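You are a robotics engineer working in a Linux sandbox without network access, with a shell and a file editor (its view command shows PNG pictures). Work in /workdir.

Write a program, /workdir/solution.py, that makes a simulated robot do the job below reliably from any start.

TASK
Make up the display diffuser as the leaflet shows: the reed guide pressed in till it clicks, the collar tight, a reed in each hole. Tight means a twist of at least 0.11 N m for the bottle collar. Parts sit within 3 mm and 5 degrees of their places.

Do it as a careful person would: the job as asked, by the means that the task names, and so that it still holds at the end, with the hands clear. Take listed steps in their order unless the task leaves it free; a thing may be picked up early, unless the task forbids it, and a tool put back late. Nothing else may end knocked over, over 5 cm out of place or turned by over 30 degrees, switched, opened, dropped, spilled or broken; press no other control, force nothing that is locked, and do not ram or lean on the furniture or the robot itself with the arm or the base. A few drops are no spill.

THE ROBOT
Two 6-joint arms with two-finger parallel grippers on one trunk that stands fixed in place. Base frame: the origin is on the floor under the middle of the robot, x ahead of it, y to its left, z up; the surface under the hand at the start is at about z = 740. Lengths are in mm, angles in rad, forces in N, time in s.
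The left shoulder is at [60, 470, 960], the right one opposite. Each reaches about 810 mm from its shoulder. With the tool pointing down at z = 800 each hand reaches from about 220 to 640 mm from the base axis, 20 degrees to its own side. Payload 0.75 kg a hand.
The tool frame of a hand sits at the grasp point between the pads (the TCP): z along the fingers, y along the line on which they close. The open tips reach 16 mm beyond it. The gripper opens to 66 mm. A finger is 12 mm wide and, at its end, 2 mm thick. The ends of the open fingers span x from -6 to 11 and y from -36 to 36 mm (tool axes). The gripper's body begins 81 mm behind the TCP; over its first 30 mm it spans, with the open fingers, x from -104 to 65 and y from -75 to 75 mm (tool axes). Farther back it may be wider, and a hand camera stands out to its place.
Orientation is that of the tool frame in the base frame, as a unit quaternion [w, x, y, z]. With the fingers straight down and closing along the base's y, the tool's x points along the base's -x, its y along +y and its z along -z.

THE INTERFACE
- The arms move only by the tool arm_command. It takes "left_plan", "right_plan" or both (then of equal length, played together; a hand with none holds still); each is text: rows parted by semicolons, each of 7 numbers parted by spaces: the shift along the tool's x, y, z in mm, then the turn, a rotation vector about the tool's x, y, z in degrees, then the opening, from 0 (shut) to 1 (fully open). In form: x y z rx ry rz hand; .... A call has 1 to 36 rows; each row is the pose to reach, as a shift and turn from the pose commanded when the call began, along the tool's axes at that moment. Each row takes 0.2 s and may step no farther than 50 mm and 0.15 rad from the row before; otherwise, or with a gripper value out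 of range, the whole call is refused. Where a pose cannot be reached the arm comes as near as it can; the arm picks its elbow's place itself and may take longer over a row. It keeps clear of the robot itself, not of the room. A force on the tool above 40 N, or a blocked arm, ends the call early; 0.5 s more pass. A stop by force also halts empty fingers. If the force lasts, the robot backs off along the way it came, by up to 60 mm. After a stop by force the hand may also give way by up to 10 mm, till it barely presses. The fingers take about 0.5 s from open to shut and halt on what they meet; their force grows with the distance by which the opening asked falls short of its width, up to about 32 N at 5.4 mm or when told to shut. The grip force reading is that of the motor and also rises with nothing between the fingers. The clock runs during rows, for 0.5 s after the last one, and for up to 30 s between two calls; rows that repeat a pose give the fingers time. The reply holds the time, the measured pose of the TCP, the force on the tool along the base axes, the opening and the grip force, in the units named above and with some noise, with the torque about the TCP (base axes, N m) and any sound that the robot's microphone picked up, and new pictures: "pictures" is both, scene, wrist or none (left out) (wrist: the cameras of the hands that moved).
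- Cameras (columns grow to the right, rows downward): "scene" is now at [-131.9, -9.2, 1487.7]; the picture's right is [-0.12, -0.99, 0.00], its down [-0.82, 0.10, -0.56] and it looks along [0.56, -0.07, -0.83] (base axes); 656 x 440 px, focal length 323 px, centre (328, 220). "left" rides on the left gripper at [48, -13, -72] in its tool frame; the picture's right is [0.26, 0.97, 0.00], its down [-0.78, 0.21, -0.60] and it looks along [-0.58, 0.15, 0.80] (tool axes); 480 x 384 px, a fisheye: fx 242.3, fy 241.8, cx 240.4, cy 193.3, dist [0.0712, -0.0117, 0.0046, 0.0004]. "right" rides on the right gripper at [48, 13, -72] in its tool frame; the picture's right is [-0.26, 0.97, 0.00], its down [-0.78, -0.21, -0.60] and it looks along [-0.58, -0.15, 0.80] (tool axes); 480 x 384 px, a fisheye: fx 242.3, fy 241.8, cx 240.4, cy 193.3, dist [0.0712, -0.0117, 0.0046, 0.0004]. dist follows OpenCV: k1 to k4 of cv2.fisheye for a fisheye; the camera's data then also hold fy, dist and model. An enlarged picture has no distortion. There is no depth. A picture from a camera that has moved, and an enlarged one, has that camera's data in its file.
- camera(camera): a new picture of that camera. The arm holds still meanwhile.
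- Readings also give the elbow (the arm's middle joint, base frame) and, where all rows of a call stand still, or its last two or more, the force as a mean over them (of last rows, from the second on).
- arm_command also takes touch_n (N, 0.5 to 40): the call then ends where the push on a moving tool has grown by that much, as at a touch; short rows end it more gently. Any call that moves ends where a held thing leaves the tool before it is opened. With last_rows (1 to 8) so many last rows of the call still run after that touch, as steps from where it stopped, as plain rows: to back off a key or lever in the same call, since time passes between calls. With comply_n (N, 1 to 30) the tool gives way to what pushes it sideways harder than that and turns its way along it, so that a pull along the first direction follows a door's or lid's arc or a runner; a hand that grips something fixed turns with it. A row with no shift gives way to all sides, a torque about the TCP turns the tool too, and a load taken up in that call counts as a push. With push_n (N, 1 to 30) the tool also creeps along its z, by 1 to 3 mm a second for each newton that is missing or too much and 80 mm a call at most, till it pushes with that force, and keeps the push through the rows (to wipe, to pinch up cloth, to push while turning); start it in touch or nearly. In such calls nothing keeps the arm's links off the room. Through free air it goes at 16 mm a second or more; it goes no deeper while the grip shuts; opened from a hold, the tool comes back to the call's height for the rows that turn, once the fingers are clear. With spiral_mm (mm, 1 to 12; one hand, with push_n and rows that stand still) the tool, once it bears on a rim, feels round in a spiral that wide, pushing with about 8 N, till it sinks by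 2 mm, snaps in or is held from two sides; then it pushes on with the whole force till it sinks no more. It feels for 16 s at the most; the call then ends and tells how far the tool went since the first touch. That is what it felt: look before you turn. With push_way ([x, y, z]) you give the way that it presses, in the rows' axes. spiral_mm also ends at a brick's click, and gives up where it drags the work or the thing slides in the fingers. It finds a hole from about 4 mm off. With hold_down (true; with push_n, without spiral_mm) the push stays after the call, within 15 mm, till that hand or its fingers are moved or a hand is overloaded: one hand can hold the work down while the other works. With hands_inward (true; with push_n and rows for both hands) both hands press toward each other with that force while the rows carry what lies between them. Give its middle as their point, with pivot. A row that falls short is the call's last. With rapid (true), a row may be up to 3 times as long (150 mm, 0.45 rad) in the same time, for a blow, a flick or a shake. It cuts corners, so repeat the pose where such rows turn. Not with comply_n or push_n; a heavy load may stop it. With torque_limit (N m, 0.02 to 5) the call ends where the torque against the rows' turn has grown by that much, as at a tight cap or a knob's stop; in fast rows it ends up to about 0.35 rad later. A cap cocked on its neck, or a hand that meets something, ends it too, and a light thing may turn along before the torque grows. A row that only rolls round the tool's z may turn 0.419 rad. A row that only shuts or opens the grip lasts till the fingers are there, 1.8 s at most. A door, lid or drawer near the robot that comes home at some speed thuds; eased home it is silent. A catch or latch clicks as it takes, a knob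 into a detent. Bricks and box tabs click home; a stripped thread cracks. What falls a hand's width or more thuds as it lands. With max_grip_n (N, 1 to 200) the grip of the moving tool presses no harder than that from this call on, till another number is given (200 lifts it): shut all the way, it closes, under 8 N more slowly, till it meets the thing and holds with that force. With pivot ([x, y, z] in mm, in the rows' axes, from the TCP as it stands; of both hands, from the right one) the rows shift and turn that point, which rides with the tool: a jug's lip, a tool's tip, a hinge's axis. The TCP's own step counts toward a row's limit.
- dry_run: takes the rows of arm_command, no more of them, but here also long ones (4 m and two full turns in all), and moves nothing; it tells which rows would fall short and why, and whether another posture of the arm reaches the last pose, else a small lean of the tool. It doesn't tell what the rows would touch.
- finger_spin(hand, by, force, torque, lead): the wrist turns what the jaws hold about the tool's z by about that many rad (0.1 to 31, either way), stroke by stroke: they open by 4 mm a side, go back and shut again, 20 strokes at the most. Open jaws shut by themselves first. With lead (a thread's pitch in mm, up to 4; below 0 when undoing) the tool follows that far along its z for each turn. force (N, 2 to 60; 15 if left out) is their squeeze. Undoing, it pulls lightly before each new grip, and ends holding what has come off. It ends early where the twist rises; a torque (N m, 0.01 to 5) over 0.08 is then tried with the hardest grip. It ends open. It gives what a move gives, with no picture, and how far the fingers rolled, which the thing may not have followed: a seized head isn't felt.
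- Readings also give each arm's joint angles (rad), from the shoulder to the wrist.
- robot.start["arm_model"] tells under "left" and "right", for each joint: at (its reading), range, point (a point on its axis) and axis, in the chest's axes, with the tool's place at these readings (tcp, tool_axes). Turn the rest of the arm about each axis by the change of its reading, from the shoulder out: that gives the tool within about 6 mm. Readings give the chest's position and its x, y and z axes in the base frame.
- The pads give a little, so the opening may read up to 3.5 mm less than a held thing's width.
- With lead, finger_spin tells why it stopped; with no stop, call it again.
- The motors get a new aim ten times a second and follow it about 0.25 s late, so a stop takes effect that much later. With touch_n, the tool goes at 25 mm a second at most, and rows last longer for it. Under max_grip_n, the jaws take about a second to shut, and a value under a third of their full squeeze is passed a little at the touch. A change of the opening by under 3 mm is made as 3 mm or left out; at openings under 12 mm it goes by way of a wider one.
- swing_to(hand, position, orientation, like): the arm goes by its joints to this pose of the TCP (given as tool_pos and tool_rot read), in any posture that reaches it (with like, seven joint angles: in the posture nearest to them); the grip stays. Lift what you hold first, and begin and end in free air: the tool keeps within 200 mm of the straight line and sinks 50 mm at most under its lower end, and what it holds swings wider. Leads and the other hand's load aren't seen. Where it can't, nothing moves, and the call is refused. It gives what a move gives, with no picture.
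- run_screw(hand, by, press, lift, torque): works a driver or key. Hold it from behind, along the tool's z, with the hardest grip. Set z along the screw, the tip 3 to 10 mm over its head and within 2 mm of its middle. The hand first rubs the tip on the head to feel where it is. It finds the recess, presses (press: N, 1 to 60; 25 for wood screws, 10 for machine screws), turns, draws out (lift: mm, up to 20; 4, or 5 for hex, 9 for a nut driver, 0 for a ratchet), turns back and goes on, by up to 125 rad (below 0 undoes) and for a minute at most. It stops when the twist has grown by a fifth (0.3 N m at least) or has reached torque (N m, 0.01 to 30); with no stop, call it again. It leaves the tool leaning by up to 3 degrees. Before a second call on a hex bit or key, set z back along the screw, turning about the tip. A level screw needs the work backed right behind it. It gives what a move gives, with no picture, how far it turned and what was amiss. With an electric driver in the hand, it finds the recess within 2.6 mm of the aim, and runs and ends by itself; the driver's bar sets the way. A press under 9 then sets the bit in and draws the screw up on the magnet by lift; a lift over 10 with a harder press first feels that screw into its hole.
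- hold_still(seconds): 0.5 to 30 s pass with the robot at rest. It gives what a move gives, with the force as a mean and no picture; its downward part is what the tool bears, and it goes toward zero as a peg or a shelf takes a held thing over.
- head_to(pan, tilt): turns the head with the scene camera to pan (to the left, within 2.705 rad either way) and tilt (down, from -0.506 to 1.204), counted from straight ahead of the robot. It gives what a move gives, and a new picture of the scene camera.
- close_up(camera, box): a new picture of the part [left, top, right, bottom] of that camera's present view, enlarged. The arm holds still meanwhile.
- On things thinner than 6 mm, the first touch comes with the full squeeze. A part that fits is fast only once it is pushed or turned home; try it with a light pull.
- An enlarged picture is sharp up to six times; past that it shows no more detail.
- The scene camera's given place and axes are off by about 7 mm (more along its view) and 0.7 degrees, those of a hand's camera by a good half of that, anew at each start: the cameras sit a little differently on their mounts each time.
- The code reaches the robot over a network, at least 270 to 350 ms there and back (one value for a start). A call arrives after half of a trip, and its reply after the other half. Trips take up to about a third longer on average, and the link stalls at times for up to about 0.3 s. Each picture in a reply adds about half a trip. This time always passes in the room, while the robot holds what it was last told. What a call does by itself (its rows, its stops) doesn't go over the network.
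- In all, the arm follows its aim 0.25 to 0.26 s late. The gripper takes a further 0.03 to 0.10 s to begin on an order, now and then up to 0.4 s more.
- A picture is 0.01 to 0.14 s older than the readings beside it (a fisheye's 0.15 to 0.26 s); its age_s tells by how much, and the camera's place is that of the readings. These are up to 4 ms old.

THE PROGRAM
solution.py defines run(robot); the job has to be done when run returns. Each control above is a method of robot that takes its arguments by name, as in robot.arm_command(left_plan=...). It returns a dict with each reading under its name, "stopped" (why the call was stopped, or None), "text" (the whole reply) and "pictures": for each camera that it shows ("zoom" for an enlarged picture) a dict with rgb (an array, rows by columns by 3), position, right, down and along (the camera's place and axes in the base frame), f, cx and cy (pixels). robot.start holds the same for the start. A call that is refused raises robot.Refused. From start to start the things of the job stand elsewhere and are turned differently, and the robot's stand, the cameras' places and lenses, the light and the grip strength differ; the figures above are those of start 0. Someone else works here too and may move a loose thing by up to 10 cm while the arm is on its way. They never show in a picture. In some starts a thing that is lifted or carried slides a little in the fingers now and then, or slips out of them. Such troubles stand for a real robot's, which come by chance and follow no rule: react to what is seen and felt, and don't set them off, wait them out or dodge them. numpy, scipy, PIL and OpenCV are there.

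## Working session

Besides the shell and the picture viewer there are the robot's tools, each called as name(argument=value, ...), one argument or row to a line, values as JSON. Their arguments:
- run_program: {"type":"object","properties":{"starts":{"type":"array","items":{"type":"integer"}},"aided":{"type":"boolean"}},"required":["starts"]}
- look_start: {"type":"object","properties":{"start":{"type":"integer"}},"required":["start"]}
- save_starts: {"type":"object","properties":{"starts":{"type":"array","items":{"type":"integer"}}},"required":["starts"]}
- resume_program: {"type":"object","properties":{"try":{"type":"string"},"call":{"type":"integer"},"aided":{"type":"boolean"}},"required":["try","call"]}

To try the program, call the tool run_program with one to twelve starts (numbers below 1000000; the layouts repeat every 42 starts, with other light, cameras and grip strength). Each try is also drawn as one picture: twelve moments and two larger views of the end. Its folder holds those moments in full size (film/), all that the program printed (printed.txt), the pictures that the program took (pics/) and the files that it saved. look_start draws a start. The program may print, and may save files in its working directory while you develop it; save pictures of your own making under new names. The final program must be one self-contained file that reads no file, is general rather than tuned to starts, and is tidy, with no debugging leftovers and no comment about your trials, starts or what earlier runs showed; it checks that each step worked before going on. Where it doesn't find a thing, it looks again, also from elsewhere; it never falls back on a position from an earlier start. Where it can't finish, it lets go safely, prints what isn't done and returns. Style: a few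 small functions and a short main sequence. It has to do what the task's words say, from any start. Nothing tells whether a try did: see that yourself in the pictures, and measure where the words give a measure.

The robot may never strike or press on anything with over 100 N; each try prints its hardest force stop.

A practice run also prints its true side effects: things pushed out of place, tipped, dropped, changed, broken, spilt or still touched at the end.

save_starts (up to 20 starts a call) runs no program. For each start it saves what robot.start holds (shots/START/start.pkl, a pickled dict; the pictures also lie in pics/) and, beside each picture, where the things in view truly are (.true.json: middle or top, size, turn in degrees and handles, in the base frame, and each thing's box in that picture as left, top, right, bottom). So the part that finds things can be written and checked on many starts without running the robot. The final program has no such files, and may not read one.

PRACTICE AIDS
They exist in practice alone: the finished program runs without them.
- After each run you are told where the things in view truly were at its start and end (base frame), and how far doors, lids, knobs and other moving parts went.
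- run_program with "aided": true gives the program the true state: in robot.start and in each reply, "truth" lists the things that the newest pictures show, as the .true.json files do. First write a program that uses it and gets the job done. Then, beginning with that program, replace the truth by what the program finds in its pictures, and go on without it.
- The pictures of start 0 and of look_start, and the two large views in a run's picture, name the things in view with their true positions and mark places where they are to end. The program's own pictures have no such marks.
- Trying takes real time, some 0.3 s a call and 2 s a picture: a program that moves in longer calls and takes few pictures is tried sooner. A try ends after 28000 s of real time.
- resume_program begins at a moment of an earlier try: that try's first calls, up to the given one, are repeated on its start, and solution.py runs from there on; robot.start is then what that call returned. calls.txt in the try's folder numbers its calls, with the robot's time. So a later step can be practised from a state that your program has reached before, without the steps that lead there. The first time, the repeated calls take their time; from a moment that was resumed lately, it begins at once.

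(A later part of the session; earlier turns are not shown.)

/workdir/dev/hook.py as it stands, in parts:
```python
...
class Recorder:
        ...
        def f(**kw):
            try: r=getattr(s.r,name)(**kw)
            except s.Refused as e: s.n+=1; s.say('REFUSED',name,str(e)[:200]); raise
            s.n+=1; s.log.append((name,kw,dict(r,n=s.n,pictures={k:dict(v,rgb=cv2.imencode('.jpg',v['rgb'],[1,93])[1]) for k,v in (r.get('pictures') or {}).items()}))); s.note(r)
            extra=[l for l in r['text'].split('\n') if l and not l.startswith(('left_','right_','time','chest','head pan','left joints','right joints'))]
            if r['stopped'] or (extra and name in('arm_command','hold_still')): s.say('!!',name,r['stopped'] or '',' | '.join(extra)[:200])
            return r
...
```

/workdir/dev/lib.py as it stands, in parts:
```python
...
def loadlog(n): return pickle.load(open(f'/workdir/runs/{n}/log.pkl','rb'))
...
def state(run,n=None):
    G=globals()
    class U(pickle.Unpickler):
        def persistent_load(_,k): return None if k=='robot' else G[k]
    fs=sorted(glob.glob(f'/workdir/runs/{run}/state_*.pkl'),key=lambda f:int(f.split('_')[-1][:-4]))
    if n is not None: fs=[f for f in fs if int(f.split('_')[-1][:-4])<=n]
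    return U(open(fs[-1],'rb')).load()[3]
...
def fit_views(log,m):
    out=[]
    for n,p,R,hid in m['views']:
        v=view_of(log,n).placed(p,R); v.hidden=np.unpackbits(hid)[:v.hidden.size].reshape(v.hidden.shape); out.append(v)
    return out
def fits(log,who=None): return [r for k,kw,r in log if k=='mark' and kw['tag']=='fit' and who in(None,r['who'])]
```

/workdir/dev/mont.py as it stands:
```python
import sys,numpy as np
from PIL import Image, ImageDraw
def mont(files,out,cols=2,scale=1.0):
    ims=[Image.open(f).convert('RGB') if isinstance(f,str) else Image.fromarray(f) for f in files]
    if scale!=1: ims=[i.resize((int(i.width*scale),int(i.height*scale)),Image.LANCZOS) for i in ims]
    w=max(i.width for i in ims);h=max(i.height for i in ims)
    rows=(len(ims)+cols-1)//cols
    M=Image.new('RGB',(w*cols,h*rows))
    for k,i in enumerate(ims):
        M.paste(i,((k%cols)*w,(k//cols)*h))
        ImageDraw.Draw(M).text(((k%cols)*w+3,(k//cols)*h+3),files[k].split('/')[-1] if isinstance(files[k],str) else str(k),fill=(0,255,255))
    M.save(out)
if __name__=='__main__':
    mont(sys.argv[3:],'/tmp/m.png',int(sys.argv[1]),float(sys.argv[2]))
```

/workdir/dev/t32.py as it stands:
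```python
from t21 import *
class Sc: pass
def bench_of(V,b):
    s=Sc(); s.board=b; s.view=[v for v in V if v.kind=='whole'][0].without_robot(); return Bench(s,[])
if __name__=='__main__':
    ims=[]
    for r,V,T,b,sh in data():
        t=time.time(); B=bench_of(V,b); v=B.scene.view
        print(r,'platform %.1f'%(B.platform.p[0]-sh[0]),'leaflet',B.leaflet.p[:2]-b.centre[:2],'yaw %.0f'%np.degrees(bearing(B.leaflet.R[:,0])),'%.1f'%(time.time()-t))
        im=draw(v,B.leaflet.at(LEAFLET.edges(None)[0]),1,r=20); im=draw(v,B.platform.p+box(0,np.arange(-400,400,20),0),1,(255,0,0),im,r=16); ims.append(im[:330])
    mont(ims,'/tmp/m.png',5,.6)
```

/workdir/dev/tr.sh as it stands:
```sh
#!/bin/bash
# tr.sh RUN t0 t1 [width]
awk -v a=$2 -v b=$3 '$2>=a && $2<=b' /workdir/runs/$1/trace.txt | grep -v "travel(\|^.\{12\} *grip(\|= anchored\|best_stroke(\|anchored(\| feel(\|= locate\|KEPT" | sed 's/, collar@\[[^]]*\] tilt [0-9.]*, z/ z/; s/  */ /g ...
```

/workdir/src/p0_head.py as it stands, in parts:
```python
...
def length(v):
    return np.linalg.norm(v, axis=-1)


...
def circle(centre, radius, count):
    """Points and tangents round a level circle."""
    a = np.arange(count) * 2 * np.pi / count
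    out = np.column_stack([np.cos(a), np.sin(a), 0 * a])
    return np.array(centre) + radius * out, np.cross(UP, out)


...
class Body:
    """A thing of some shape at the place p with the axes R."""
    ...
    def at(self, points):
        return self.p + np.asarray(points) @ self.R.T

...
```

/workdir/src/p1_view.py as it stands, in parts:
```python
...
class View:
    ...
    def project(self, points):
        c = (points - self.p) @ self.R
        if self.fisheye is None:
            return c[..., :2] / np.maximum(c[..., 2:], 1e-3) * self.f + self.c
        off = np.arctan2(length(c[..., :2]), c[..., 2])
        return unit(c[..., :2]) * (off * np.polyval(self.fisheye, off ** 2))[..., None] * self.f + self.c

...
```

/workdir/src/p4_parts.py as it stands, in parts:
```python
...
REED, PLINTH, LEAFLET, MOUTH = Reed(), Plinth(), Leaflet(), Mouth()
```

```bash
cd /workdir; for s in 0 2 3 7 8 10 11 13 14 17 19; do echo "== $s"; grep twists runs/028_start$s/trace.txt | sed 's/  */ /g' | cut -c1-200; done
```

```text
== 0
 392 767.2 twists [0.13, 0.08, 0.09, 0.11] drag 0.1 F [-3.7 3. 4.9]
 426 824.0 twists [0.11, 0.08, 0.12, 0.1, 0.13, 0.1, 0.11, 0.09, 0.11, 0.1, 0.1, 0.14] drag 0.1 F [ 0. -1.2 16.2]
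 459 878.8 twists [0.08, 0.11, 0.08, 0.1, 0.09, 0.13, 0.12, 0.1, 0.09, 0.13, 0.06, 0.1] drag 0.1 F [ 1.6 -2.3 16.9]
 491 932.6 twists [0.1, 0.14, 0.11, 0.03, 0.04, 0.08, 0.12, 0.14, 0.12, 0.11, 0.11, 0.1] drag 0.1 F [ 3.5 -4.4 15.2]
 517 975.9 twists [0.09, 0.2, 0.27, 0.28, 0.26] drag 0.1 F [ 1.3 -1.6 15.2]
== 2
1271 2533.9 twists [0.21] drag inf F [0.4 0. 6.4]
1428 2873.0 twists [0.12, 0.09] drag inf F [-3.7 -6. 8.7]
1453 2913.4 twists [0.06, 0.07, 0.11] drag 0.07 F [-0.5 -2.4 12.9]
1479 2957.8 twists [0.06, 0.1, 0.09, 0.13] drag 0.07 F [-0.2 -3.7 15.5]
1505 3002.1 twists [0.09, 0.12, 0.12, 0.13] drag 0.07 F [ 0. -3. 16.4]
1530 3044.7 twists [0.09, 0.1, 0.09, 0.11] drag 0.07 F [ 2.3 0.9 15.9]
1556 3090.1 twists [0.1, 0.09, 0.04, 0.11] drag 0.07 F [-0.4 -3.4 17. ]
1582 3134.9 twists [0.13, 0.08, 0.1, 0.12] drag 0.07 F [-0.5 -4.2 17.8]
1608 3181.4 twists [0.13, 0.11, 0.13, 0.12] drag 0.07 F [-0.2 -3.7 16.8]
1636 3232.6 twists [0.12, 0.08, 0.1, 0.14, 0.1] drag 0.07 F [-0.3 -3.9 16.5]
1662 3278.4 twists [0.08, 0.05, 0.08, 0.14, 0.17] drag 0.07 F [ 2.2 -1.7 14.7]
1687 3322.0 twists [0.09, 0.08, 0.07, 0.17] drag 0.07 F [-0.2 -2.9 16.3]
1711 3361.3 twists [0.27, 0.34, 0.3] drag 0.07 F [-0.5 -3.3 18. ]
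== 3
 333 608.3 twists [0.19, 0.2, 0.18] drag 0.19 F [-4.8 7.3 11.5]
 367 668.1 twists [0.1, 0.11, 0.1, 0.09, 0.1, 0.12, 0.11, 0.09, 0.08, 0.13, 0.13, 0.12] drag 0.10500000000000001 F [ 1.1 -2.5 16.6]
 401 722.3 twists [0.14, 0.08, 0.12, 0.11, 0.14, 0.09, 0.13, 0.1, 0.08, 0.12, 0.12, 0.13] drag 0.10500000000000001 F [ 1.5 -2.2 17.8]
 434 773.4 twists [0.12, 0.12, 0.12, 0.07, 0.06, 0.12, 0.13, 0.14, 0.15, 0.15, 0.11, 0.14] drag 0.10500000000000001 F [ 2.8 -2.7 16.2]
 460 814.2 twists [0.1, 0.13, 0.23, 0.24, 0.33] drag 0.10500000000000001 F [ 1.5 -3. 11.1]
== 7
 371 707.3 twists [0.07, 0.05, 0.07, 0.06, 0.05, 0.06] drag 0.06 F [0.9 1.1 7.8]
 403 758.3 twists [0.05, 0.08, 0.05, 0.02, 0.05, 0.09, 0.07, 0.08, 0.07, 0.09, 0.07, 0.05] drag 0.06 F [ 1. 0.6 15.7]
 436 812.1 twists [0.04, 0.05, 0.02, 0.06, 0.07, 0.08, 0.07, 0.09, 0.07, 0.11, 0.07, 0.03] drag 0.06 F [ 1. 1. 14.2]
 470 869.0 twists [0.06, 0.07, 0.13, 0.03, 0.05, 0.07, 0.08, 0.09, 0.11, 0.22, 0.29, 0.28] drag 0.06 F [ 0.9 -0.9 13.7]
== 8
 504 957.6 twists [0.08, 0.08, 0.09, 0.09, 0.07, 0.05] drag 0.08 F [-2.2 -4.5 11.1]
 537 1012.6 twists [0.09, 0.08, 0.1, 0.08, 0.08, 0.1, 0.06, 0.12, 0.1, 0.07, 0.11, 0.11] drag 0.08 F [-0.8 -1.5 15.7]
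 573 1072.3 twists [0.09, 0.11, 0.07, 0.07, 0.06, 0.03, 0.07, 0.09, 0.06, 0.06, 0.1, 0.06] drag 0.07 F [ 0.2 -0.4 15.7]
 605 1124.6 twists [0.08, 0.1, 0.07, 0.04, 0.06, 0.09, 0.08, 0.09, 0.11, 0.27, 0.28, 0.26] drag 0.07 F [ 1.8 1.1 16.4]
== 10
 463 907.3 twists [0.11, 0.1, 0.1, 0.08, 0.05, 0.05] drag 0.09 F [-2.9 -3.8 12. ]
 497 960.7 twists [0.08, 0.09, 0.03, 0.07, 0.08, 0.07, 0.02, 0.08, 0.12, 0.09, 0.04, 0.08] drag 0.08 F [ 2.2 0.9 15.5]
 530 1014.0 twists [0.09, 0.06, 0.1, 0.08, 0.1, 0.11, 0.08, 0.06, 0.09, 0.1, 0.08, 0.08] drag 0.08 F [-0.4 -1.6 14.4]
 563 1066.7 twists [0.04, 0.0, 0.08, 0.05, -0.01, 0.12, 0.09, 0.07, 0.09, 0.25, 0.17, 0.26] drag 0.08 F [ 1.7 2. 15.6]
 586 1103.3 twists [0.22, 0.25, 0.26] drag 0.08 F [-1.5 -2.8 15.4]
== 11
 389 742.3 twists [0.06, 0.05, 0.03, 0.07, 0.06, 0.06] drag 0.06 F [-1.2 -1.7 10.2]
 422 795.6 twists [0.05, 0.03, 0.09, 0.08, 0.07, 0.09, 0.12, 0.06, 0.08, 0.08, 0.04, 0.06] drag 0.06 F [ 0. -0.5 16.9]
 454 848.9 twists [0.03, 0.03, 0.06, 0.08, 0.1, 0.05, 0.05, 0.05, 0.06, 0.09, 0.06, 0.07] drag 0.06 F [-0.5 -1.2 13.6]
 508 956.0 twists [0.07, 0.07, 0.09, 0.08, 0.07, 0.03, 0.07, 0.06, 0.09, 0.24, 0.29, 0.23] drag 0.06 F [-1.6 -2.6 14.3]
== 13
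 433 842.3 twists [0.09, 0.14, 0.12, 0.09, 0.1, 0.1] drag 0.1 F [3.9 1.9 5.6]
 466 892.0 twists [0.09, 0.09, 0.06, 0.08, 0.08, 0.09, 0.11, 0.08, 0.14, 0.06, 0.07, 0.09] drag 0.08499999999999999 F [ 1.6 0.3 14.5]
 498 942.3 twists [0.08, 0.1, 0.1, 0.08, 0.09, 0.09, 0.09, 0.07, 0.12, 0.05, 0.1, 0.11] drag 0.08499999999999999 F [ 1.6 2. 13.2]
 531 994.0 twists [0.06, 0.09, 0.09, 0.1, 0.09, 0.08, 0.05, 0.08, 0.12, 0.08, 0.09, 0.1] drag 0.08499999999999999 F [-1.5 -0.2 13.6]
 558 1035.7 twists [0.11, 0.23, 0.31, 0.28] drag 0.08499999999999999 F [-0.3 -0.2 14.1]
== 14
 439 822.6 twists [0.06] drag inf F [ 3.8 -4.3 7.9]
 465 866.9 twists [0.09, 0.1, 0.11, 0.08, 0.09, 0.14] drag 0.095 F [-3. 1.8 11.2]
 493 913.5 twists [0.11, 0.08, 0.1, 0.03, 0.08, 0.08, 0.07] drag 0.08 F [-4.6 3.3 16.8]
 520 957.8 twists [0.1, 0.09, 0.07, 0.08, 0.1, 0.09, 0.14] drag 0.08 F [-2. 2.6 18.4]
 549 1004.6 twists [0.1, 0.11, 0.07, 0.1, 0.1, 0.12, 0.11] drag 0.08 F [-3.5 3.3 17.7]
 580 1056.7 twists [0.09, 0.09, 0.06, 0.09, 0.12, 0.09, 0.1, 0.1] drag 0.08 F [ 1.4 -0.6 15.4]
 610 1106.3 twists [0.11, 0.06, 0.07, 0.11, 0.07, 0.13, 0.22, 0.23] drag 0.08 F [-2.8 3.1 15.7]
 633 1143.0 twists [0.32, 0.3, 0.36] drag 0.08 F [ 4.3 -3.6 18. ]
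== 17
 349 643.9 twists [0.1, 0.1, 0.08, 0.08, 0.06, 0.05] drag 0.08 F [-1.1 -3.5 9.4]
 382 696.6 twists [0.06, 0.08, 0.03, 0.13, 0.05, 0.08, 0.1, 0.09, 0.06, 0.02, 0.02, 0.09] drag 0.07 F [ 1.1 0.2 10. ]
 415 749.6 twists [0.06, 0.05, 0.09, 0.06, 0.02, 0.06, 0.08, 0.04, 0.09, 0.08, 0.11, 0.05] drag 0.06 F [-0.5 -1.7 14.3]
 447 802.2 twists [0.07, 0.06, 0.09, 0.08, 0.07, 0.05, 0.09, 0.04, 0.06, 0.17, 0.26, 0.29] drag 0.06 F [ 0.6 0.6 13.4]
== 19
 581 1075.2 twists [0.21, 0.18, 0.21, 0.12, 0.14, 0.13] drag 0.16 F [ 2.4 3.9 11.5]
 614 1127.5 twists [0.07, 0.07, 0.11, 0.09, 0.11, 0.13, 0.07, 0.07, 0.09, 0.08, 0.12, 0.1] drag 0.09 F [-0.2 0.4 14.1]
 646 1180.5 twists [0.11, 0.07, 0.1, 0.06, 0.07, 0.09, 0.12, 0.08, 0.08, 0.1, 0.13, 0.09] drag 0.09 F [ 2.6 3.4 15.7]
 681 1238.7 twists [0.07, 0.02, 0.08, 0.08, 0.12, 0.11, 0.07, 0.09, 0.11, 0.08, 0.1, 0.07] drag 0.08 F [ 4.4 4.8 12.7]
 706 1280.7 twists [0.08, 0.02, 0.11, 0.28, 0.26, 0.26] drag 0.08 F [ 1.7 1.4 15.3]
```

```bash
cd /workdir; ls runs/028_start19 | grep -v "^f0\|^state" ; du -sh runs; df -h . | tail -1; dev/tr.sh 028_start19 1520 1800 200 | head -90
```

```text
calls.txt
film
film.png
log.pkl
pics
printed.txt
solution.py
trace.txt
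3.6G	runs
/dev/vda        252G  5.3G   76G   7% /
 840 1520.5 fit misplacement 1 holes@[389.7 -31.5 850.5] tilt 0.0 m5.1 s0.72 n246 d [ 0. 0. -0.]
 840 1520.5 fit misplacement 1 plinth@[389.7 -30.6 755.9] tilt 0.1 m1.0 s1.00 n26 d [ 0.2 0.5 -0.1] TRUE [389.0, -31.0, 761.0] tilt 0 yaw -91.0
 840 1520.5 fit misplacement 1 holes@[389.5 -31.2 850.5] tilt 0.0 m3.3 s0.55 n222 d [-0.2 0.3 -0. ]
 840 1520.5 fit standing_reed 2 reed@[399.3 -34.5 860.5] tilt 2.8 m5.2 s0.53 n197 d [ 2.1 -1.7 0.1]
 840 1520.5 = standing_reed reed@[399.3 -34.5 860.5] tilt 2.8 m5.2 s0.53 n197
 840 1520.5 STEP add_reed
 841 1520.5 fit find_plinth 1 plinth@[389.4 -30.4 756. ] tilt 0.1 m3.4 s0.77 n128 d [-0. 0.7 -0. ] TRUE [389.0, -31.0, 761.0] tilt 0 yaw -91.0
 841 1520.5 take_reed(right, left)
 841 1520.5 take(pick(right cost 0.7 lean 90 grip 92.0), reed@[ 358.3 -242.2 762.5] tilt 90.0, left)
 848 1538.3 fit take 1 reed@[ 358.3 -240.6 762.5] tilt 90.0 m2.2 s0.56 n79 d [0. 1.5 0. ]
 848 1538.3 clasp(right, reed@[ 358.3 -240.6 762.5] tilt 90.0 m2.2 s0.56 n79, reed@[91. 4. 11.] tilt 90.0, z[ 0. -0. -1.])
 851 1543.6 poise right tries 1 miss [-0.51 -0.47 -1.09] F [-0.1 0.5 2.2] q [ 0.42 0.36 2.15 -0.02 0.68 1.99]
 855 1547.8 went [-0.4 -0.26 -6.21] F [0. 0. 1.5] w 18.4
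 858 1552.3 stand_reed(right, left, holes@[389.7 -30.8 850.5] tilt 0.0 m10.3 s0.62 n591, [2.6 8.1 0. ])
 862 1565.2 sight_reed(right, left, holes@[389.7 -30.8 850.5] tilt 0.0 m10.3 s0.62 n591)
 865 1567.1 fit misplacement 1 holes@[389.7 -31.6 850.5] tilt 0.0 m3.7 s0.78 n159 d [ 0. -0.7 -0. ]
 865 1567.1 fit misplacement 1 plinth@[390. -31. 755.9] tilt 0.1 m1.4 s1.00 n50 d [ 0.6 0.1 -0.1] TRUE [389.0, -31.0, 761.0] tilt 0 yaw -91.0
 865 1567.1 fit misplacement 1 holes@[389.2 -32. 850.5] tilt 0.0 m1.8 s0.70 n169 d [-0.5 -0.4 -0. ]
 865 1567.1 fit sight_reed 2 reed@[363.6 -61.9 975.7] tilt 0.8 m8.1 s0.86 n325 d [-10.4 -15.1 -1.7]
 865 1567.1 = sight_reed True
 868 1575.0 poise right tries 2 miss [ 0.29 0.27 -0.09] F [ 0.6 -1.5 2.5] q [ 0.93 0.2 2.07 -0.01 -0.65 0.01]
 883 1590.9 went [ 1.3 0.23 -22.86] F [0.1 0.3 1.8] w 2.4
 887 1600.7 standing_reed(right, left, holes@[389.7 -31.6 850.5] tilt 0.0 m10.3 s0.62 n591, [2.6 8.1 0. ])
 890 1602.5 fit misplacement 1 holes@[389.7 -31.5 850.5] tilt 0.0 m4.3 s0.76 n181 d [ 0. 0.1 -0. ]
 890 1602.5 fit misplacement 1 plinth@[389.8 -30.8 755.8] tilt 0.1 m1.0 s1.00 n26 d [ 0.4 0.2 -0.2] TRUE [389.0, -31.0, 761.0] tilt 0 yaw -91.0
 890 1602.5 fit misplacement 1 holes@[389.7 -31.8 850.5] tilt 0.0 m2.4 s0.56 n200 d [ 0. -0.3 -0. ]
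 890 1602.5 fit standing_reed 2 reed@[385.2 -24.4 860.5] tilt 3.1 m1.7 s0.45 n93 d [ 1.7 -0.3 0. ]
 890 1602.5 PRINT Setback: the reed does not stand in its hole
 890 1602.5 recover()
 901 1631.3 fit find_plinth 1 plinth@[389.3 -30.4 756. ] tilt 0.1 m3.4 s0.77 n129 d [-0.1 0.7 -0. ] TRUE [389.0, -31.0, 761.0] tilt 0 yaw -91.0
 901 1631.3 find_reeds()
 904 1631.3 reeds_in([]) -> [reed@[ 403. -242.2 762.5] tilt 90.0 m1.0 s0.00 n0, reed@[ 380.1 -239.2 762.5] tilt 90.0 m1.0 s0.00 n0, reed@[ 395.6 -356.1 750.5] tilt 90.0 m0.7 s0.00 n0, reed@[373.4 257.
 904 1631.3 take_reed(right, left)
 904 1631.3 take(pick(right cost 0.0 lean 90 grip 92.0), reed@[ 395.6 -356.1 750.5] tilt 90.0, left)
 910 1650.6 fit take 1 reed@[ 391.6 -356.4 750.5] tilt 90.0 m0.7 s0.13 n77 d [-4. -0.3 0. ]
 910 1650.6 xx take Setback the reed is no longer where it was
 910 1650.6 xx take_reed Setback the reed is no longer where it was
 910 1650.6 PRINT Setback: the reed is no longer where it was
 910 1650.6 recover()
 916 1663.0 fit find_plinth 1 plinth@[389.3 -30.4 756. ] tilt 0.1 m3.4 s0.78 n129 d [-0. -0. -0.]
 916 1663.0 find_reeds()
 919 1663.0 reeds_in([]) -> [reed@[ 403. -242.2 762.5] tilt 90.0 m1.0 s0.00 n0, reed@[ 380.1 -239.2 762.5] tilt 90.0 m1.0 s0.00 n0, reed@[ 394.6 -356.1 750.5] tilt 90.0 m0.7 s0.00 n0, reed@[373.4 257.
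 919 1663.0 take_reed(right, left)
 919 1663.0 take(pick(right cost 0.0 lean 90 grip 92.0), reed@[ 394.6 -356.1 750.5] tilt 90.0, left)
 925 1681.4 fit take 1 reed@[ 385.6 -357.1 750.5] tilt 90.0 m0.4 s0.35 n74 d [-9. -1. 0.]
 925 1681.4 xx take Setback the reed is no longer where it was
 925 1681.4 xx take_reed Setback the reed is no longer where it was
 925 1681.4 PRINT Setback: the reed is no longer where it was
 925 1681.4 recover()
 931 1694.4 fit find_plinth 1 plinth@[389.3 -30.4 756. ] tilt 0.1 m3.4 s0.77 n128 d [ 0. 0. -0.]
 931 1694.4 find_reeds()
 934 1694.4 reeds_in([]) -> [reed@[ 403. -242.2 762.5] tilt 90.0 m1.0 s0.00 n0, reed@[ 380.1 -241.2 762.5] tilt 90.0 m1.0 s0.00 n0, reed@[ 394.6 -356.1 750.5] tilt 90.0 m0.8 s0.00 n0, reed@[380.5 257.
 934 1694.4 take_reed(right, left)
 934 1694.4 take(pick(right cost 0.0 lean 90 grip 92.0), reed@[ 394.6 -356.1 750.5] tilt 90.0, left)
 940 1714.0 fit take 1 reed@[ 385.6 -357.2 750.5] tilt 90.0 m0.4 s0.36 n73 d [-9. -1.1 0. ]
 940 1714.0 xx take Setback the reed is no longer where it was
 940 1714.0 xx take_reed Setback the reed is no longer where it was
 940 1714.0 PRINT Setback: the reed is no longer where it was
 940 1714.0 recover()
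 946 1726.4 fit find_plinth 1 plinth@[389.3 -30.4 756. ] tilt 0.1 m3.4 s0.78 n129 d [-0. -0. -0.]
 946 1726.4 find_reeds()
 949 1726.4 reeds_in([]) -> [reed@[ 403. -242.2 762.5] tilt 90.0 m1.0 s0.00 n0, reed@[ 380.1 -240.2 762.5] tilt 90.0 m1.0 s0.00 n0, reed@[ 386.5 -356.1 750.5] tilt 90.0 m0.7 s0.00 n0, reed@[373.4 257.
 949 1726.4 take_reed(right, left)
 949 1726.4 take(pick(right cost 0.0 lean 90 grip 92.0), reed@[ 386.5 -356.1 750.5] tilt 90.0, left)
 955 1745.4 fit take 1 reed@[ 377.6 -359.5 750.5] tilt 90.0 m0.9 s0.19 n74 d [-9. -3.3 0. ]
 955 1745.4 xx take Setback the reed is no longer where it was
 955 1745.4 xx take_reed Setback the reed is no longer where it was
 955 1745.4 PRINT Setback: the reed is no longer where it was
 955 1745.4 recover()
 961 1757.6 fit find_plinth 1 plinth@[389.3 -30.4 756. ] tilt 0.1 m3.4 s0.77 n128 d [ 0. -0. -0.]
 961 1757.6 find_reeds()
 964 1757.6 reeds_in([]) -> [reed@[ 403. -238.2 762.5] tilt 90.0 m1.0 s0.00 n0, reed@[ 380.1 -242.2 762.5] tilt 90.0 m1.0 s0.00 n0, reed@[ 373.4 -356.1 750.5] tilt 90.0 m0.7 s0.00 n0, reed@[373.4 257.
 964 1757.6 take_reed(right, left)
 964 1757.6 take(pick(right cost 0.0 lean 90 grip 92.0), reed@[ 373.4 -356.1 750.5] tilt 90.0, left)
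 970 1776.2 fit take 1 reed@[ 373.4 -356.4 750.5] tilt 90.0 m1.4 s0.17 n82 d [-0. -0.2 0. ]
 970 1776.2 xx take Setback the reed is no longer where it was
 970 1776.2 xx take_reed Setback the reed is no longer where it was
 970 1776.2 PRINT Setback: the reed is no longer where it was
 970 1776.2 recover()
 975 1788.4 recover()
 975 1788.4 PRINT Stopped: too many setbacks. Not done: a reed, a reed, a reed.
```

```bash
cd /workdir; cat dev/lib.py; cat dev/t40.py; grep -h "fit standing_reed" runs/028_start*/trace.txt | sed 's/  */ /g' | cut -c1-150
```

```text
import glob,pickle,json,time,sys,os
sys.path.insert(0,'/workdir/dev')
for _f in sorted(glob.glob('/workdir/src/p*.py')): exec(compile(open(_f).read(),_f,'exec'))
from PIL import Image
from mont import mont
np.set_printoptions(precision=2, suppress=True, linewidth=200)
def loadlog(n): return pickle.load(open(f'/workdir/runs/{n}/log.pkl','rb'))
def shot(n): return pickle.load(open(f'/workdir/shots/{n}/start.pkl','rb'))
def truth(n):
    T={}
    for f in glob.glob(f'/workdir/shots/{n}/pics/*.true.json'):
        for o in json.load(open(f))['things']: T[o['name']]=o
    return T
def draw(view,P,z=2,col=(0,255,0),im=None,r=14):
    if im is None: im=cv2.resize(view.rgb,None,fx=z,fy=z,interpolation=cv2.INTER_CUBIC)
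    for u in view.project(np.asarray(P,float).reshape(-1,3)):
        if np.abs(u).max()<5000: cv2.circle(im,tuple(np.int32(((u+.5)*z-.5)*16)),r,col,-1,cv2.LINE_AA,4)
    return im
COL=[(200,0,0),(0,140,0),(0,0,220),(200,120,0),(150,0,150),(0,150,150),(0,0,0)]
def plot(series,title='',w=500,h=300,lines=False):
    im=np.full((h,w,3),255,np.uint8); S=[(np.asarray(x,float),np.asarray(y,float)) for x,y in series if len(x)]
    X=np.concatenate([s[0] for s in S]); Y=np.concatenate([s[1] for s in S]); x0,x1,y0,y1=X.min(),X.max()+1e-9,Y.min(),Y.max()+1e-9
    f=lambda x,y:np.int32(np.column_stack([45+(x-x0)/(x1-x0)*(w-55),h-20-(y-y0)/(y1-y0)*(h-40)]))
    for t in np.linspace(0,1,5):
        u=f(np.array([x0+t*(x1-x0)]),np.array([y0+t*(y1-y0)]))[0]; cv2.line(im,(45,u[1]),(w,u[1]),(225,)*3); cv2.line(im,(u[0],20),(u[0],h-20),(225,)*3)
        cv2.putText(im,'%.3g'%(y0+t*(y1-y0)),(0,u[1]+4),0,.38,(0,0,0)); cv2.putText(im,'%.4g'%(x0+t*(x1-x0)),(u[0]-25,h-5),0,.38,(0,0,0))
    for k,(x,y) in enumerate(S):
        P=f(x,y)
        if lines: cv2.polylines(im,[P],False,COL[k%7],1,cv2.LINE_AA)
        else:
            for u in P: cv2.circle(im,tuple(u),2,COL[k%7],-1)
    cv2.putText(im,title,(60,14),0,.45,(0,0,0)); return im
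def views_of(run):
    log=loadlog(run); out=[]; T=None; B=None
    for n,kw,r in log:
        if n=='mark' and kw['tag']=='view':
            v=View(list(log[r['index']][2]['pictures'].values())[0]).placed(r['p'],r['R']); v.kind=r['kind']; v.cam=r['cam']; v.solids=r['solids']; out.append(v)
        if n=='mark' and kw['tag']=='truth': T=r['truth']
        if n=='mark' and kw['tag']=='board': B=r
    b=Board(B['centre'][:2],np.arctan2(B['R'][1,0],B['R'][0,0])); shift=np.r_[b.centre[:2]-T['diffuser parts board']['centre'][:2],0]
    return out,T,b,shift
def state(run,n=None):
    G=globals()
    class U(pickle.Unpickler):
        def persistent_load(_,k): return None if k=='robot' else G[k]
    fs=sorted(glob.glob(f'/workdir/runs/{run}/state_*.pkl'),key=lambda f:int(f.split('_')[-1][:-4]))
    if n is not None: fs=[f for f in fs if int(f.split('_')[-1][:-4])<=n]
    return U(open(fs[-1],'rb')).load()[3]
def view_of(log,n):
    r=next(r for k,kw,r in log if k!='mark' and r['n']==n); pic=list(r['pictures'].values())[0]
    return View(dict(pic,rgb=cv2.imdecode(pic['rgb'],1)))
def fit_views(log,m):
    out=[]
    for n,p,R,hid in m['views']:
        v=view_of(log,n).placed(p,R); v.hidden=np.unpackbits(hid)[:v.hidden.size].reshape(v.hidden.shape); out.append(v)
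    return out
def fits(log,who=None): return [r for k,kw,r in log if k=='mark' and kw['tag']=='fit' and who in(None,r['who'])]
from t32 import *
class Rb: pass
def arms_of(n):
    r=Rb(); r.start=shot(n); return [Arm(r,'left'),Arm(r,'right')]
def setup():
  for r,V,T,b,sh in data():
    B=bench_of(V,b); B.arms=arms_of(0); tiles=[v for v in V if v.kind=='tile']
    for S in (BOTTLE,COLLAR,GUIDE):
        c=np.array(T[NAMES[S.name]]['centre'])+sh; t=T[NAMES[S.name]]['tilt']
        if t<3: R=np.eye(3)
        elif t>177: R=turn([np.pi,0,0])
        else:
            v=[v for v in V if v.kind!='whole' and v.shows(v.project(c[None]))[0]]; v=min(v,key=lambda v:length(v.p-c)/v.f[0]); R=B.resting(v,S,c,10).R
        B.parts[S]=Body(S,c,R)
    B.lying=[Body(REED,b.at(x,-190,762),frame(np.array([0,1.,0]))) for x in range(-44,45,22)]
    yield r,B,T
if __name__=='__main__':
  for r,B,T in setup():
    if len(sys.argv)>1 and r[9:] not in sys.argv: continue
    print(r,'plinth',B.plinth.p)
    for S,centre,ml in ((BOTTLE,43,.75),(GUIDE,86.5,.45),(COLLAR,90,.45)):
        centre=B.plinth.p+centre*UP; part=B.parts[S]; t=time.time()
        try: a,p,R=vantage(B,nearest_first(B,part.p),part.p,170+S.height/2,20,[part]); o='vant %s %.0f'%(a.name,length(p+R@a.mount[0]-part.p))
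        except Setback as e: o=str(e)
        builders=nearest_first(B,centre)[:1]
        try: pk,d=next_move(B,part,centre,ml); o+=' cost %.1f %s %s %d tool %d'%(pk.cost,d,pk.arm.name,round(np.degrees(lean_of(pk.held))),np.degrees(angle(pk.R[:,2],-UP)))
        except Setback as e: o+=' '+str(e)
        print('  ',S.name,part.p.round(),'tilt %.0f'%(np.degrees(angle(part.axis,UP))),o,'%.1fs'%(time.time()-t))
        B.parts[S]=Body(S,centre)
    print('   stroke',[(a.name,round(s[0],1),round(np.degrees(lean_of(s[1])))) for a in builders for s in [best_stroke(B,a,B.parts[COLLAR])]])
 586 1101.1 fit standing_reed 2 reed@[391.4 77.2 860.5] tilt 1.3 m4.7 s0.62 n185 d [ 2.3 -2.6 0.1] 0.5s
 641 1192.8 fit standing_reed 2 reed@[396.9 71.1 860.5] tilt 0.5 m4.9 s0.61 n194 d [ 0.8 -1.6 0.1] 0.5s
 694 1284.0 fit standing_reed 2 reed@[381.3 72.7 860.5] tilt 3.2 m2.1 s0.54 n97 d [ 1.2 -2.6 0.1] 0.4s
 777 1444.5 fit standing_reed 2 reed@[388.5 64.5 860.5] tilt 2.4 m2.1 s0.78 n103 d [-3. 0.8 0. ] 0.4s
 835 1547.3 fit standing_reed 2 reed@[379.5 65.7 860.5] tilt 5.3 m1.1 s1.00 n33 d [-2.1 0.3 0. ] 0.4s
 655 1222.8 fit standing_reed 2 reed@[341.9 -73.1 860.5] tilt 0.9 m5.0 s0.50 n183 d [-0.2 0.8 0.1] 0.4s
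 581 1087.0 fit standing_reed 2 reed@[344.5 -24.5 860.5] tilt 2.0 m4.5 s0.59 n181 d [ 1.8 -2.8 0. ] 0.4s
 632 1173.1 fit standing_reed 2 reed@[346. -29.3 860.5] tilt 2.1 m1.8 s0.95 n55 d [-2.3 0.6 0.1] 0.4s
 685 1264.8 fit standing_reed 2 reed@[332.6 -21.6 860.5] tilt 3.7 m3.2 s0.65 n131 d [-0.5 2.8 0. ] 0.4s
 736 1352.0 fit standing_reed 2 reed@[343. -36.9 860.5] tilt 1.6 m2.6 s0.91 n92 d [1. 1. 0.1] 0.4s
 791 1447.0 fit standing_reed 2 reed@[332.8 -38.3 860.5] tilt 2.3 m2.3 s0.89 n94 d [ 0.3 -3.6 0. ] 0.3s
 632 1165.4 fit standing_reed 2 reed@[440.6 -81.2 860.5] tilt 1.2 m5.2 s0.55 n192 d [-0.7 -2.2 0.1] 0.5s
 685 1253.3 fit standing_reed 2 reed@[432.3 -74.1 860.5] tilt 1.5 m4.5 s0.53 n180 d [-0.4 -0.4 0.1] 0.4s
 741 1345.5 fit standing_reed 2 reed@[440.3 -91.2 860.5] tilt 1.5 m3.1 s0.50 n103 d [ 1.5 -2.5 0.1] 0.4s
 791 1429.0 fit standing_reed 2 reed@[423.8 -82.8 860.5] tilt 1.2 m3.3 s0.58 n144 d [-0. -2.5 0.1] 0.4s
 846 1522.8 fit standing_reed 2 reed@[428.5 -89.7 860.5] tilt 2.5 m0.4 s0.67 n15 d [ 1. -0.2 0.1] 0.3s
 706 1273.9 fit standing_reed 2 reed@[490.7 80.4 860.5] tilt 1.1 m4.9 s0.69 n194 d [ 2.1 -1.7 0.1] 0.4s
 756 1355.0 fit standing_reed 2 reed@[480.2 85.6 860.5] tilt 3.4 m4.8 s0.51 n181 d [1.4 1.1 0. ] 0.4s
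 805 1433.7 fit standing_reed 2 reed@[487.7 71.9 860.5] tilt 1.4 m4.2 s0.74 n167 d [-1.2 -0.3 0.1] 0.4s
 858 1522.7 fit standing_reed 2 reed@[475.8 75.2 860.5] tilt 3.9 m1.2 s0.70 n54 d [ 2.4 -0.7 0. ] 0.4s
 934 1669.9 fit standing_reed 2 reed@[483.1 69.4 860.5] tilt 1.6 m1.3 s0.98 n43 d [3.5 1.1 0.1] 0.4s
 538 961.2 fit standing_reed 2 reed@[394.2 -79.3 860.5] tilt 1.0 m5.1 s0.56 n187 d [0.4 1. 0.1] 0.4s
 599 1067.3 fit standing_reed 2 reed@[383.6 -78.6 860.5] tilt 1.3 m3.4 s0.60 n134 d [-1. -3. 0.] 0.4s
 650 1151.9 fit standing_reed 2 reed@[395.2 -90.6 860.5] tilt 1.2 m3.6 s0.63 n131 d [ 3.1 -0.3 0.1] 0.4s
 704 1241.9 fit standing_reed 2 reed@[376.6 -86.4 860.5] tilt 1.7 m1.9 s0.65 n115 d [-0.3 -2.1 0.1] 0.4s
 755 1325.3 fit standing_reed 2 reed@[383.3 -94.3 860.5] tilt 2.1 m3.2 s0.54 n140 d [ 1.2 -1.5 0.1] 0.4s
 784 1423.9 fit standing_reed 2 reed@[395.2 -22.6 860.5] tilt 3.0 m4.5 s0.67 n185 d [1.8 0.9 0. ] 0.4s
 840 1520.5 fit standing_reed 2 reed@[399.3 -34.5 860.5] tilt 2.8 m5.2 s0.53 n197 d [ 2.1 -1.7 0.1] 0.4s
 890 1602.5 fit standing_reed 2 reed@[385.2 -24.4 860.5] tilt 3.1 m1.7 s0.45 n93 d [ 1.7 -0.3 0. ] 0.4s
1780 3484.6 fit standing_reed 2 reed@[469.4 0.8 860.5] tilt 2.5 m4.6 s0.63 n188 d [ 0.5 -1. 0.1] 0.3s
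1829 3567.7 fit standing_reed 2 reed@[458.7 2.5 860.5] tilt 1.7 m3.2 s0.66 n131 d [-0.6 -0.5 0.1] 0.3s
1880 3654.3 fit standing_reed 2 reed@[472.4 -6.8 860.5] tilt 2.6 m3.9 s0.69 n186 d [1.3 1.4 0.1] 0.3s
1945 3760.5 fit standing_reed 2 reed@[456.7 -8.2 860.5] tilt 0.4 m1.3 s0.83 n46 d [ 1.6 -2. 0.1] 0.3s
1999 3855.8 fit standing_reed 2 reed@[461.5 -15.3 860.5] tilt 3.7 m3.3 s0.61 n160 d [-1.1 -2.2 0. ] 0.4s
 531 934.2 fit standing_reed 2 reed@[339.3 82.2 860.5] tilt 2.0 m4.8 s0.56 n180 d [-0.3 0.6 0.1] 0.4s
 581 1014.1 fit standing_reed 2 reed@[346.9 70.9 860.5] tilt 3.2 m5.5 s0.60 n197 d [ 2.1 -2.1 0. ] 0.4s
 636 1103.6 fit standing_reed 2 reed@[331.6 79.3 860.5] tilt 1.2 m2.4 s0.78 n112 d [1.9 0.2 0.1] 0.4s
 692 1195.2 fit standing_reed 2 reed@[338.4 63.9 860.5] tilt 2.8 m2.7 s0.56 n97 d [ 1.3 -1.4 0. ] 0.4s
 748 1288.1 fit standing_reed 2 reed@[326. 69.3 860.5] tilt 4.5 m2.0 s0.56 n94 d [-1.6 0.3 0. ] 0.4s
 541 995.7 fit standing_reed 2 reed@[346.5 -76.9 860.5] tilt 1.4 m5.3 s0.50 n191 d [ 2.4 -1.5 0.1] 0.4s
 676 1254.7 fit standing_reed 2 reed@[337.4 -24.8 860.5] tilt 2.5 m4.4 s0.59 n176 d [-0.8 0.1 0.1] 0.4s
 729 1346.5 fit standing_reed 2 reed@[344.3 -31.5 860.5] tilt 1.2 m5.1 s0.57 n192 d [0.7 1.1 0.1] 0.3s
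 786 1444.6 fit standing_reed 2 reed@[327.2 -31. 860.5] tilt 1.4 m3.0 s0.61 n116 d [-0.7 -2.3 0.1] 0.4s
 844 1546.3 fit standing_reed 2 reed@[341.4 -41.9 860.5] tilt 2.6 m3.7 s0.62 n118 d [ 3.1 -0.8 0. ] 0.3s
 919 1692.7 fit standing_reed 2 reed@[333.7 -39.5 860.5] tilt 3.3 m2.2 s0.86 n84 d [ 5. -0.8 0. ] 0.4s
```

```bash
cd /workdir; cat dev/mont.py; python3 - <<'E'
import glob,cv2,numpy as np
fs=[sorted(glob.glob('runs/028_start%s/f%04d_*.jpg'%k))[-1] for k in ((7,541),(19,840),(19,890),(13,846),(0,835),(17,755))]
ims=[cv2.imread(f) for f in fs]; print([i.shape for i in ims])
cv2.imwrite('/tmp/m.png',np.vstack([np.hstack(ims[k:k+2]) for k in (0,2,4)]))
E
```

```text
import sys,numpy as np
from PIL import Image, ImageDraw
def mont(files,out,cols=2,scale=1.0):
    ims=[Image.open(f).convert('RGB') if isinstance(f,str) else Image.fromarray(f) for f in files]
    if scale!=1: ims=[i.resize((int(i.width*scale),int(i.height*scale)),Image.LANCZOS) for i in ims]
    w=max(i.width for i in ims);h=max(i.height for i in ims)
    rows=(len(ims)+cols-1)//cols
    M=Image.new('RGB',(w*cols,h*rows))
    for k,i in enumerate(ims):
        M.paste(i,((k%cols)*w,(k//cols)*h))
        ImageDraw.Draw(M).text(((k%cols)*w+3,(k//cols)*h+3),files[k].split('/')[-1] if isinstance(files[k],str) else str(k),fill=(0,255,255))
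    M.save(out)
if __name__=='__main__':
    mont(sys.argv[3:],'/tmp/m.png',int(sys.argv[1]),float(sys.argv[2]))
[(384, 957, 3), (384, 957, 3), (384, 957, 3), (384, 957, 3), (384, 957, 3), (384, 957, 3)]
```

View /tmp/m.png

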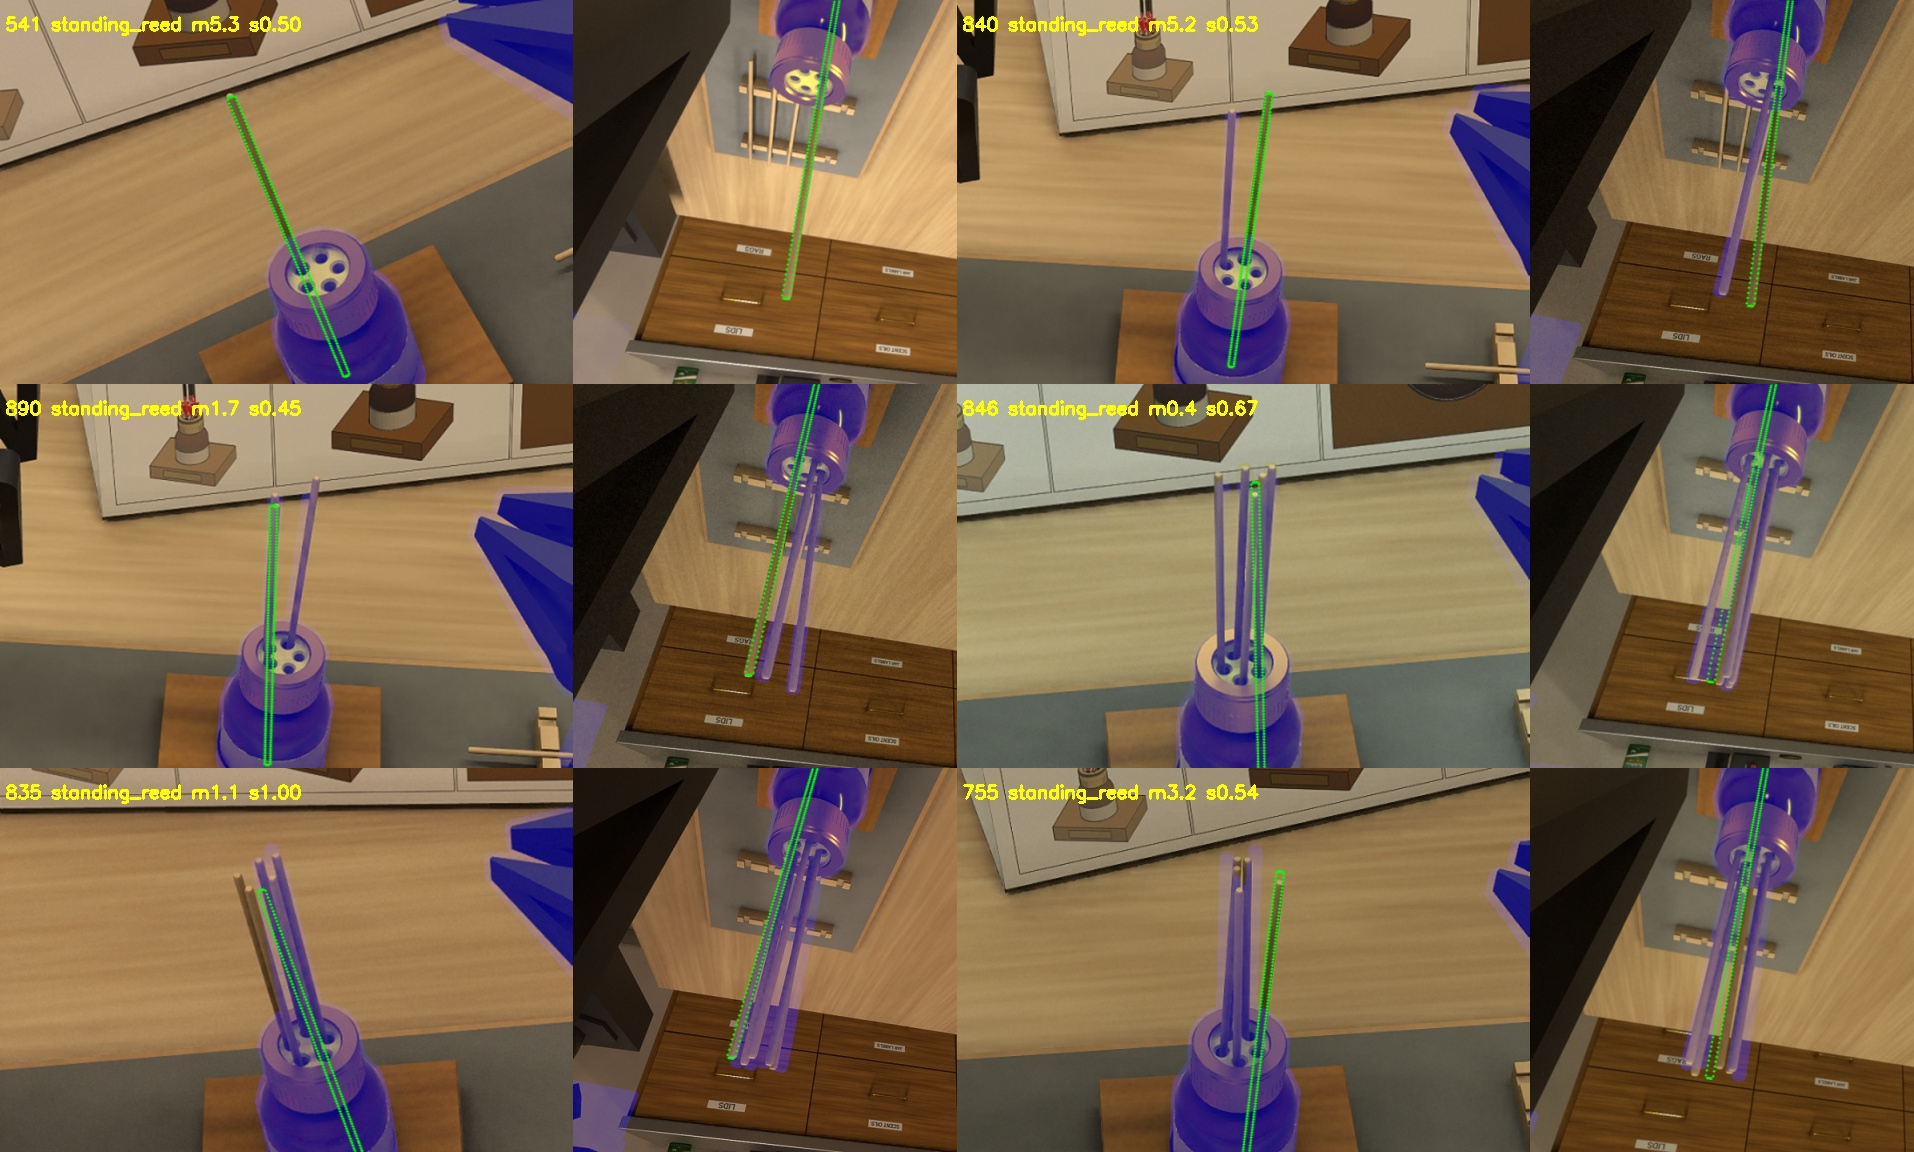

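```bash
cd /workdir; cat > dev/t50.py <<'E'
from lib import *
def data():
  for s in (0,2,3,8,11,13,14,17,19):
    run='028_start%d'%s; log=loadlog(run); F=fits(log); last=None; k=0; B=state(run)
    for m in F:
        if m['who']=='misplacement' and m['name']=='holes' and len(m['views'])==1 and m['views'][0][1][2]>1300: last=m
        if m['who']=='standing_reed':
            k+=1; V=fit_views(log,m); yield s,k,V,Body(MOUTH,last['p'],last['R']),B.holes
if __name__=='__main__':
    D=list(data()); pickle.dump([(s,k,[(dict(v.__dict__)) for v in V],m.p,m.R,h) for s,k,V,m,h in D],open('/tmp/holes.pkl','wb'))
    ims=[]
    for s,k,V,m,h in D:
        if s in (0,2,11,13,17):
            v=V[0]; c=v.project(m.p); r=18*v.f[0]/length(m.p-v.p); z=110/r
            M=np.array([[z,0,110-z*c[0]],[0,z,120-z*c[1]]]); im=cv2.warpAffine(v.rgb,M,(220,220),flags=cv2.INTER_CUBIC)
            u=M@np.r_[v.project(m.at(h[k-1])),1]; cv2.circle(im,tuple(np.int32(u)),1,(0,255,0),-1); ims.append(im)
    mont(ims,'/tmp/m.png',5)
E
cd dev; python3 t50.py
```

```text
(no output)
```

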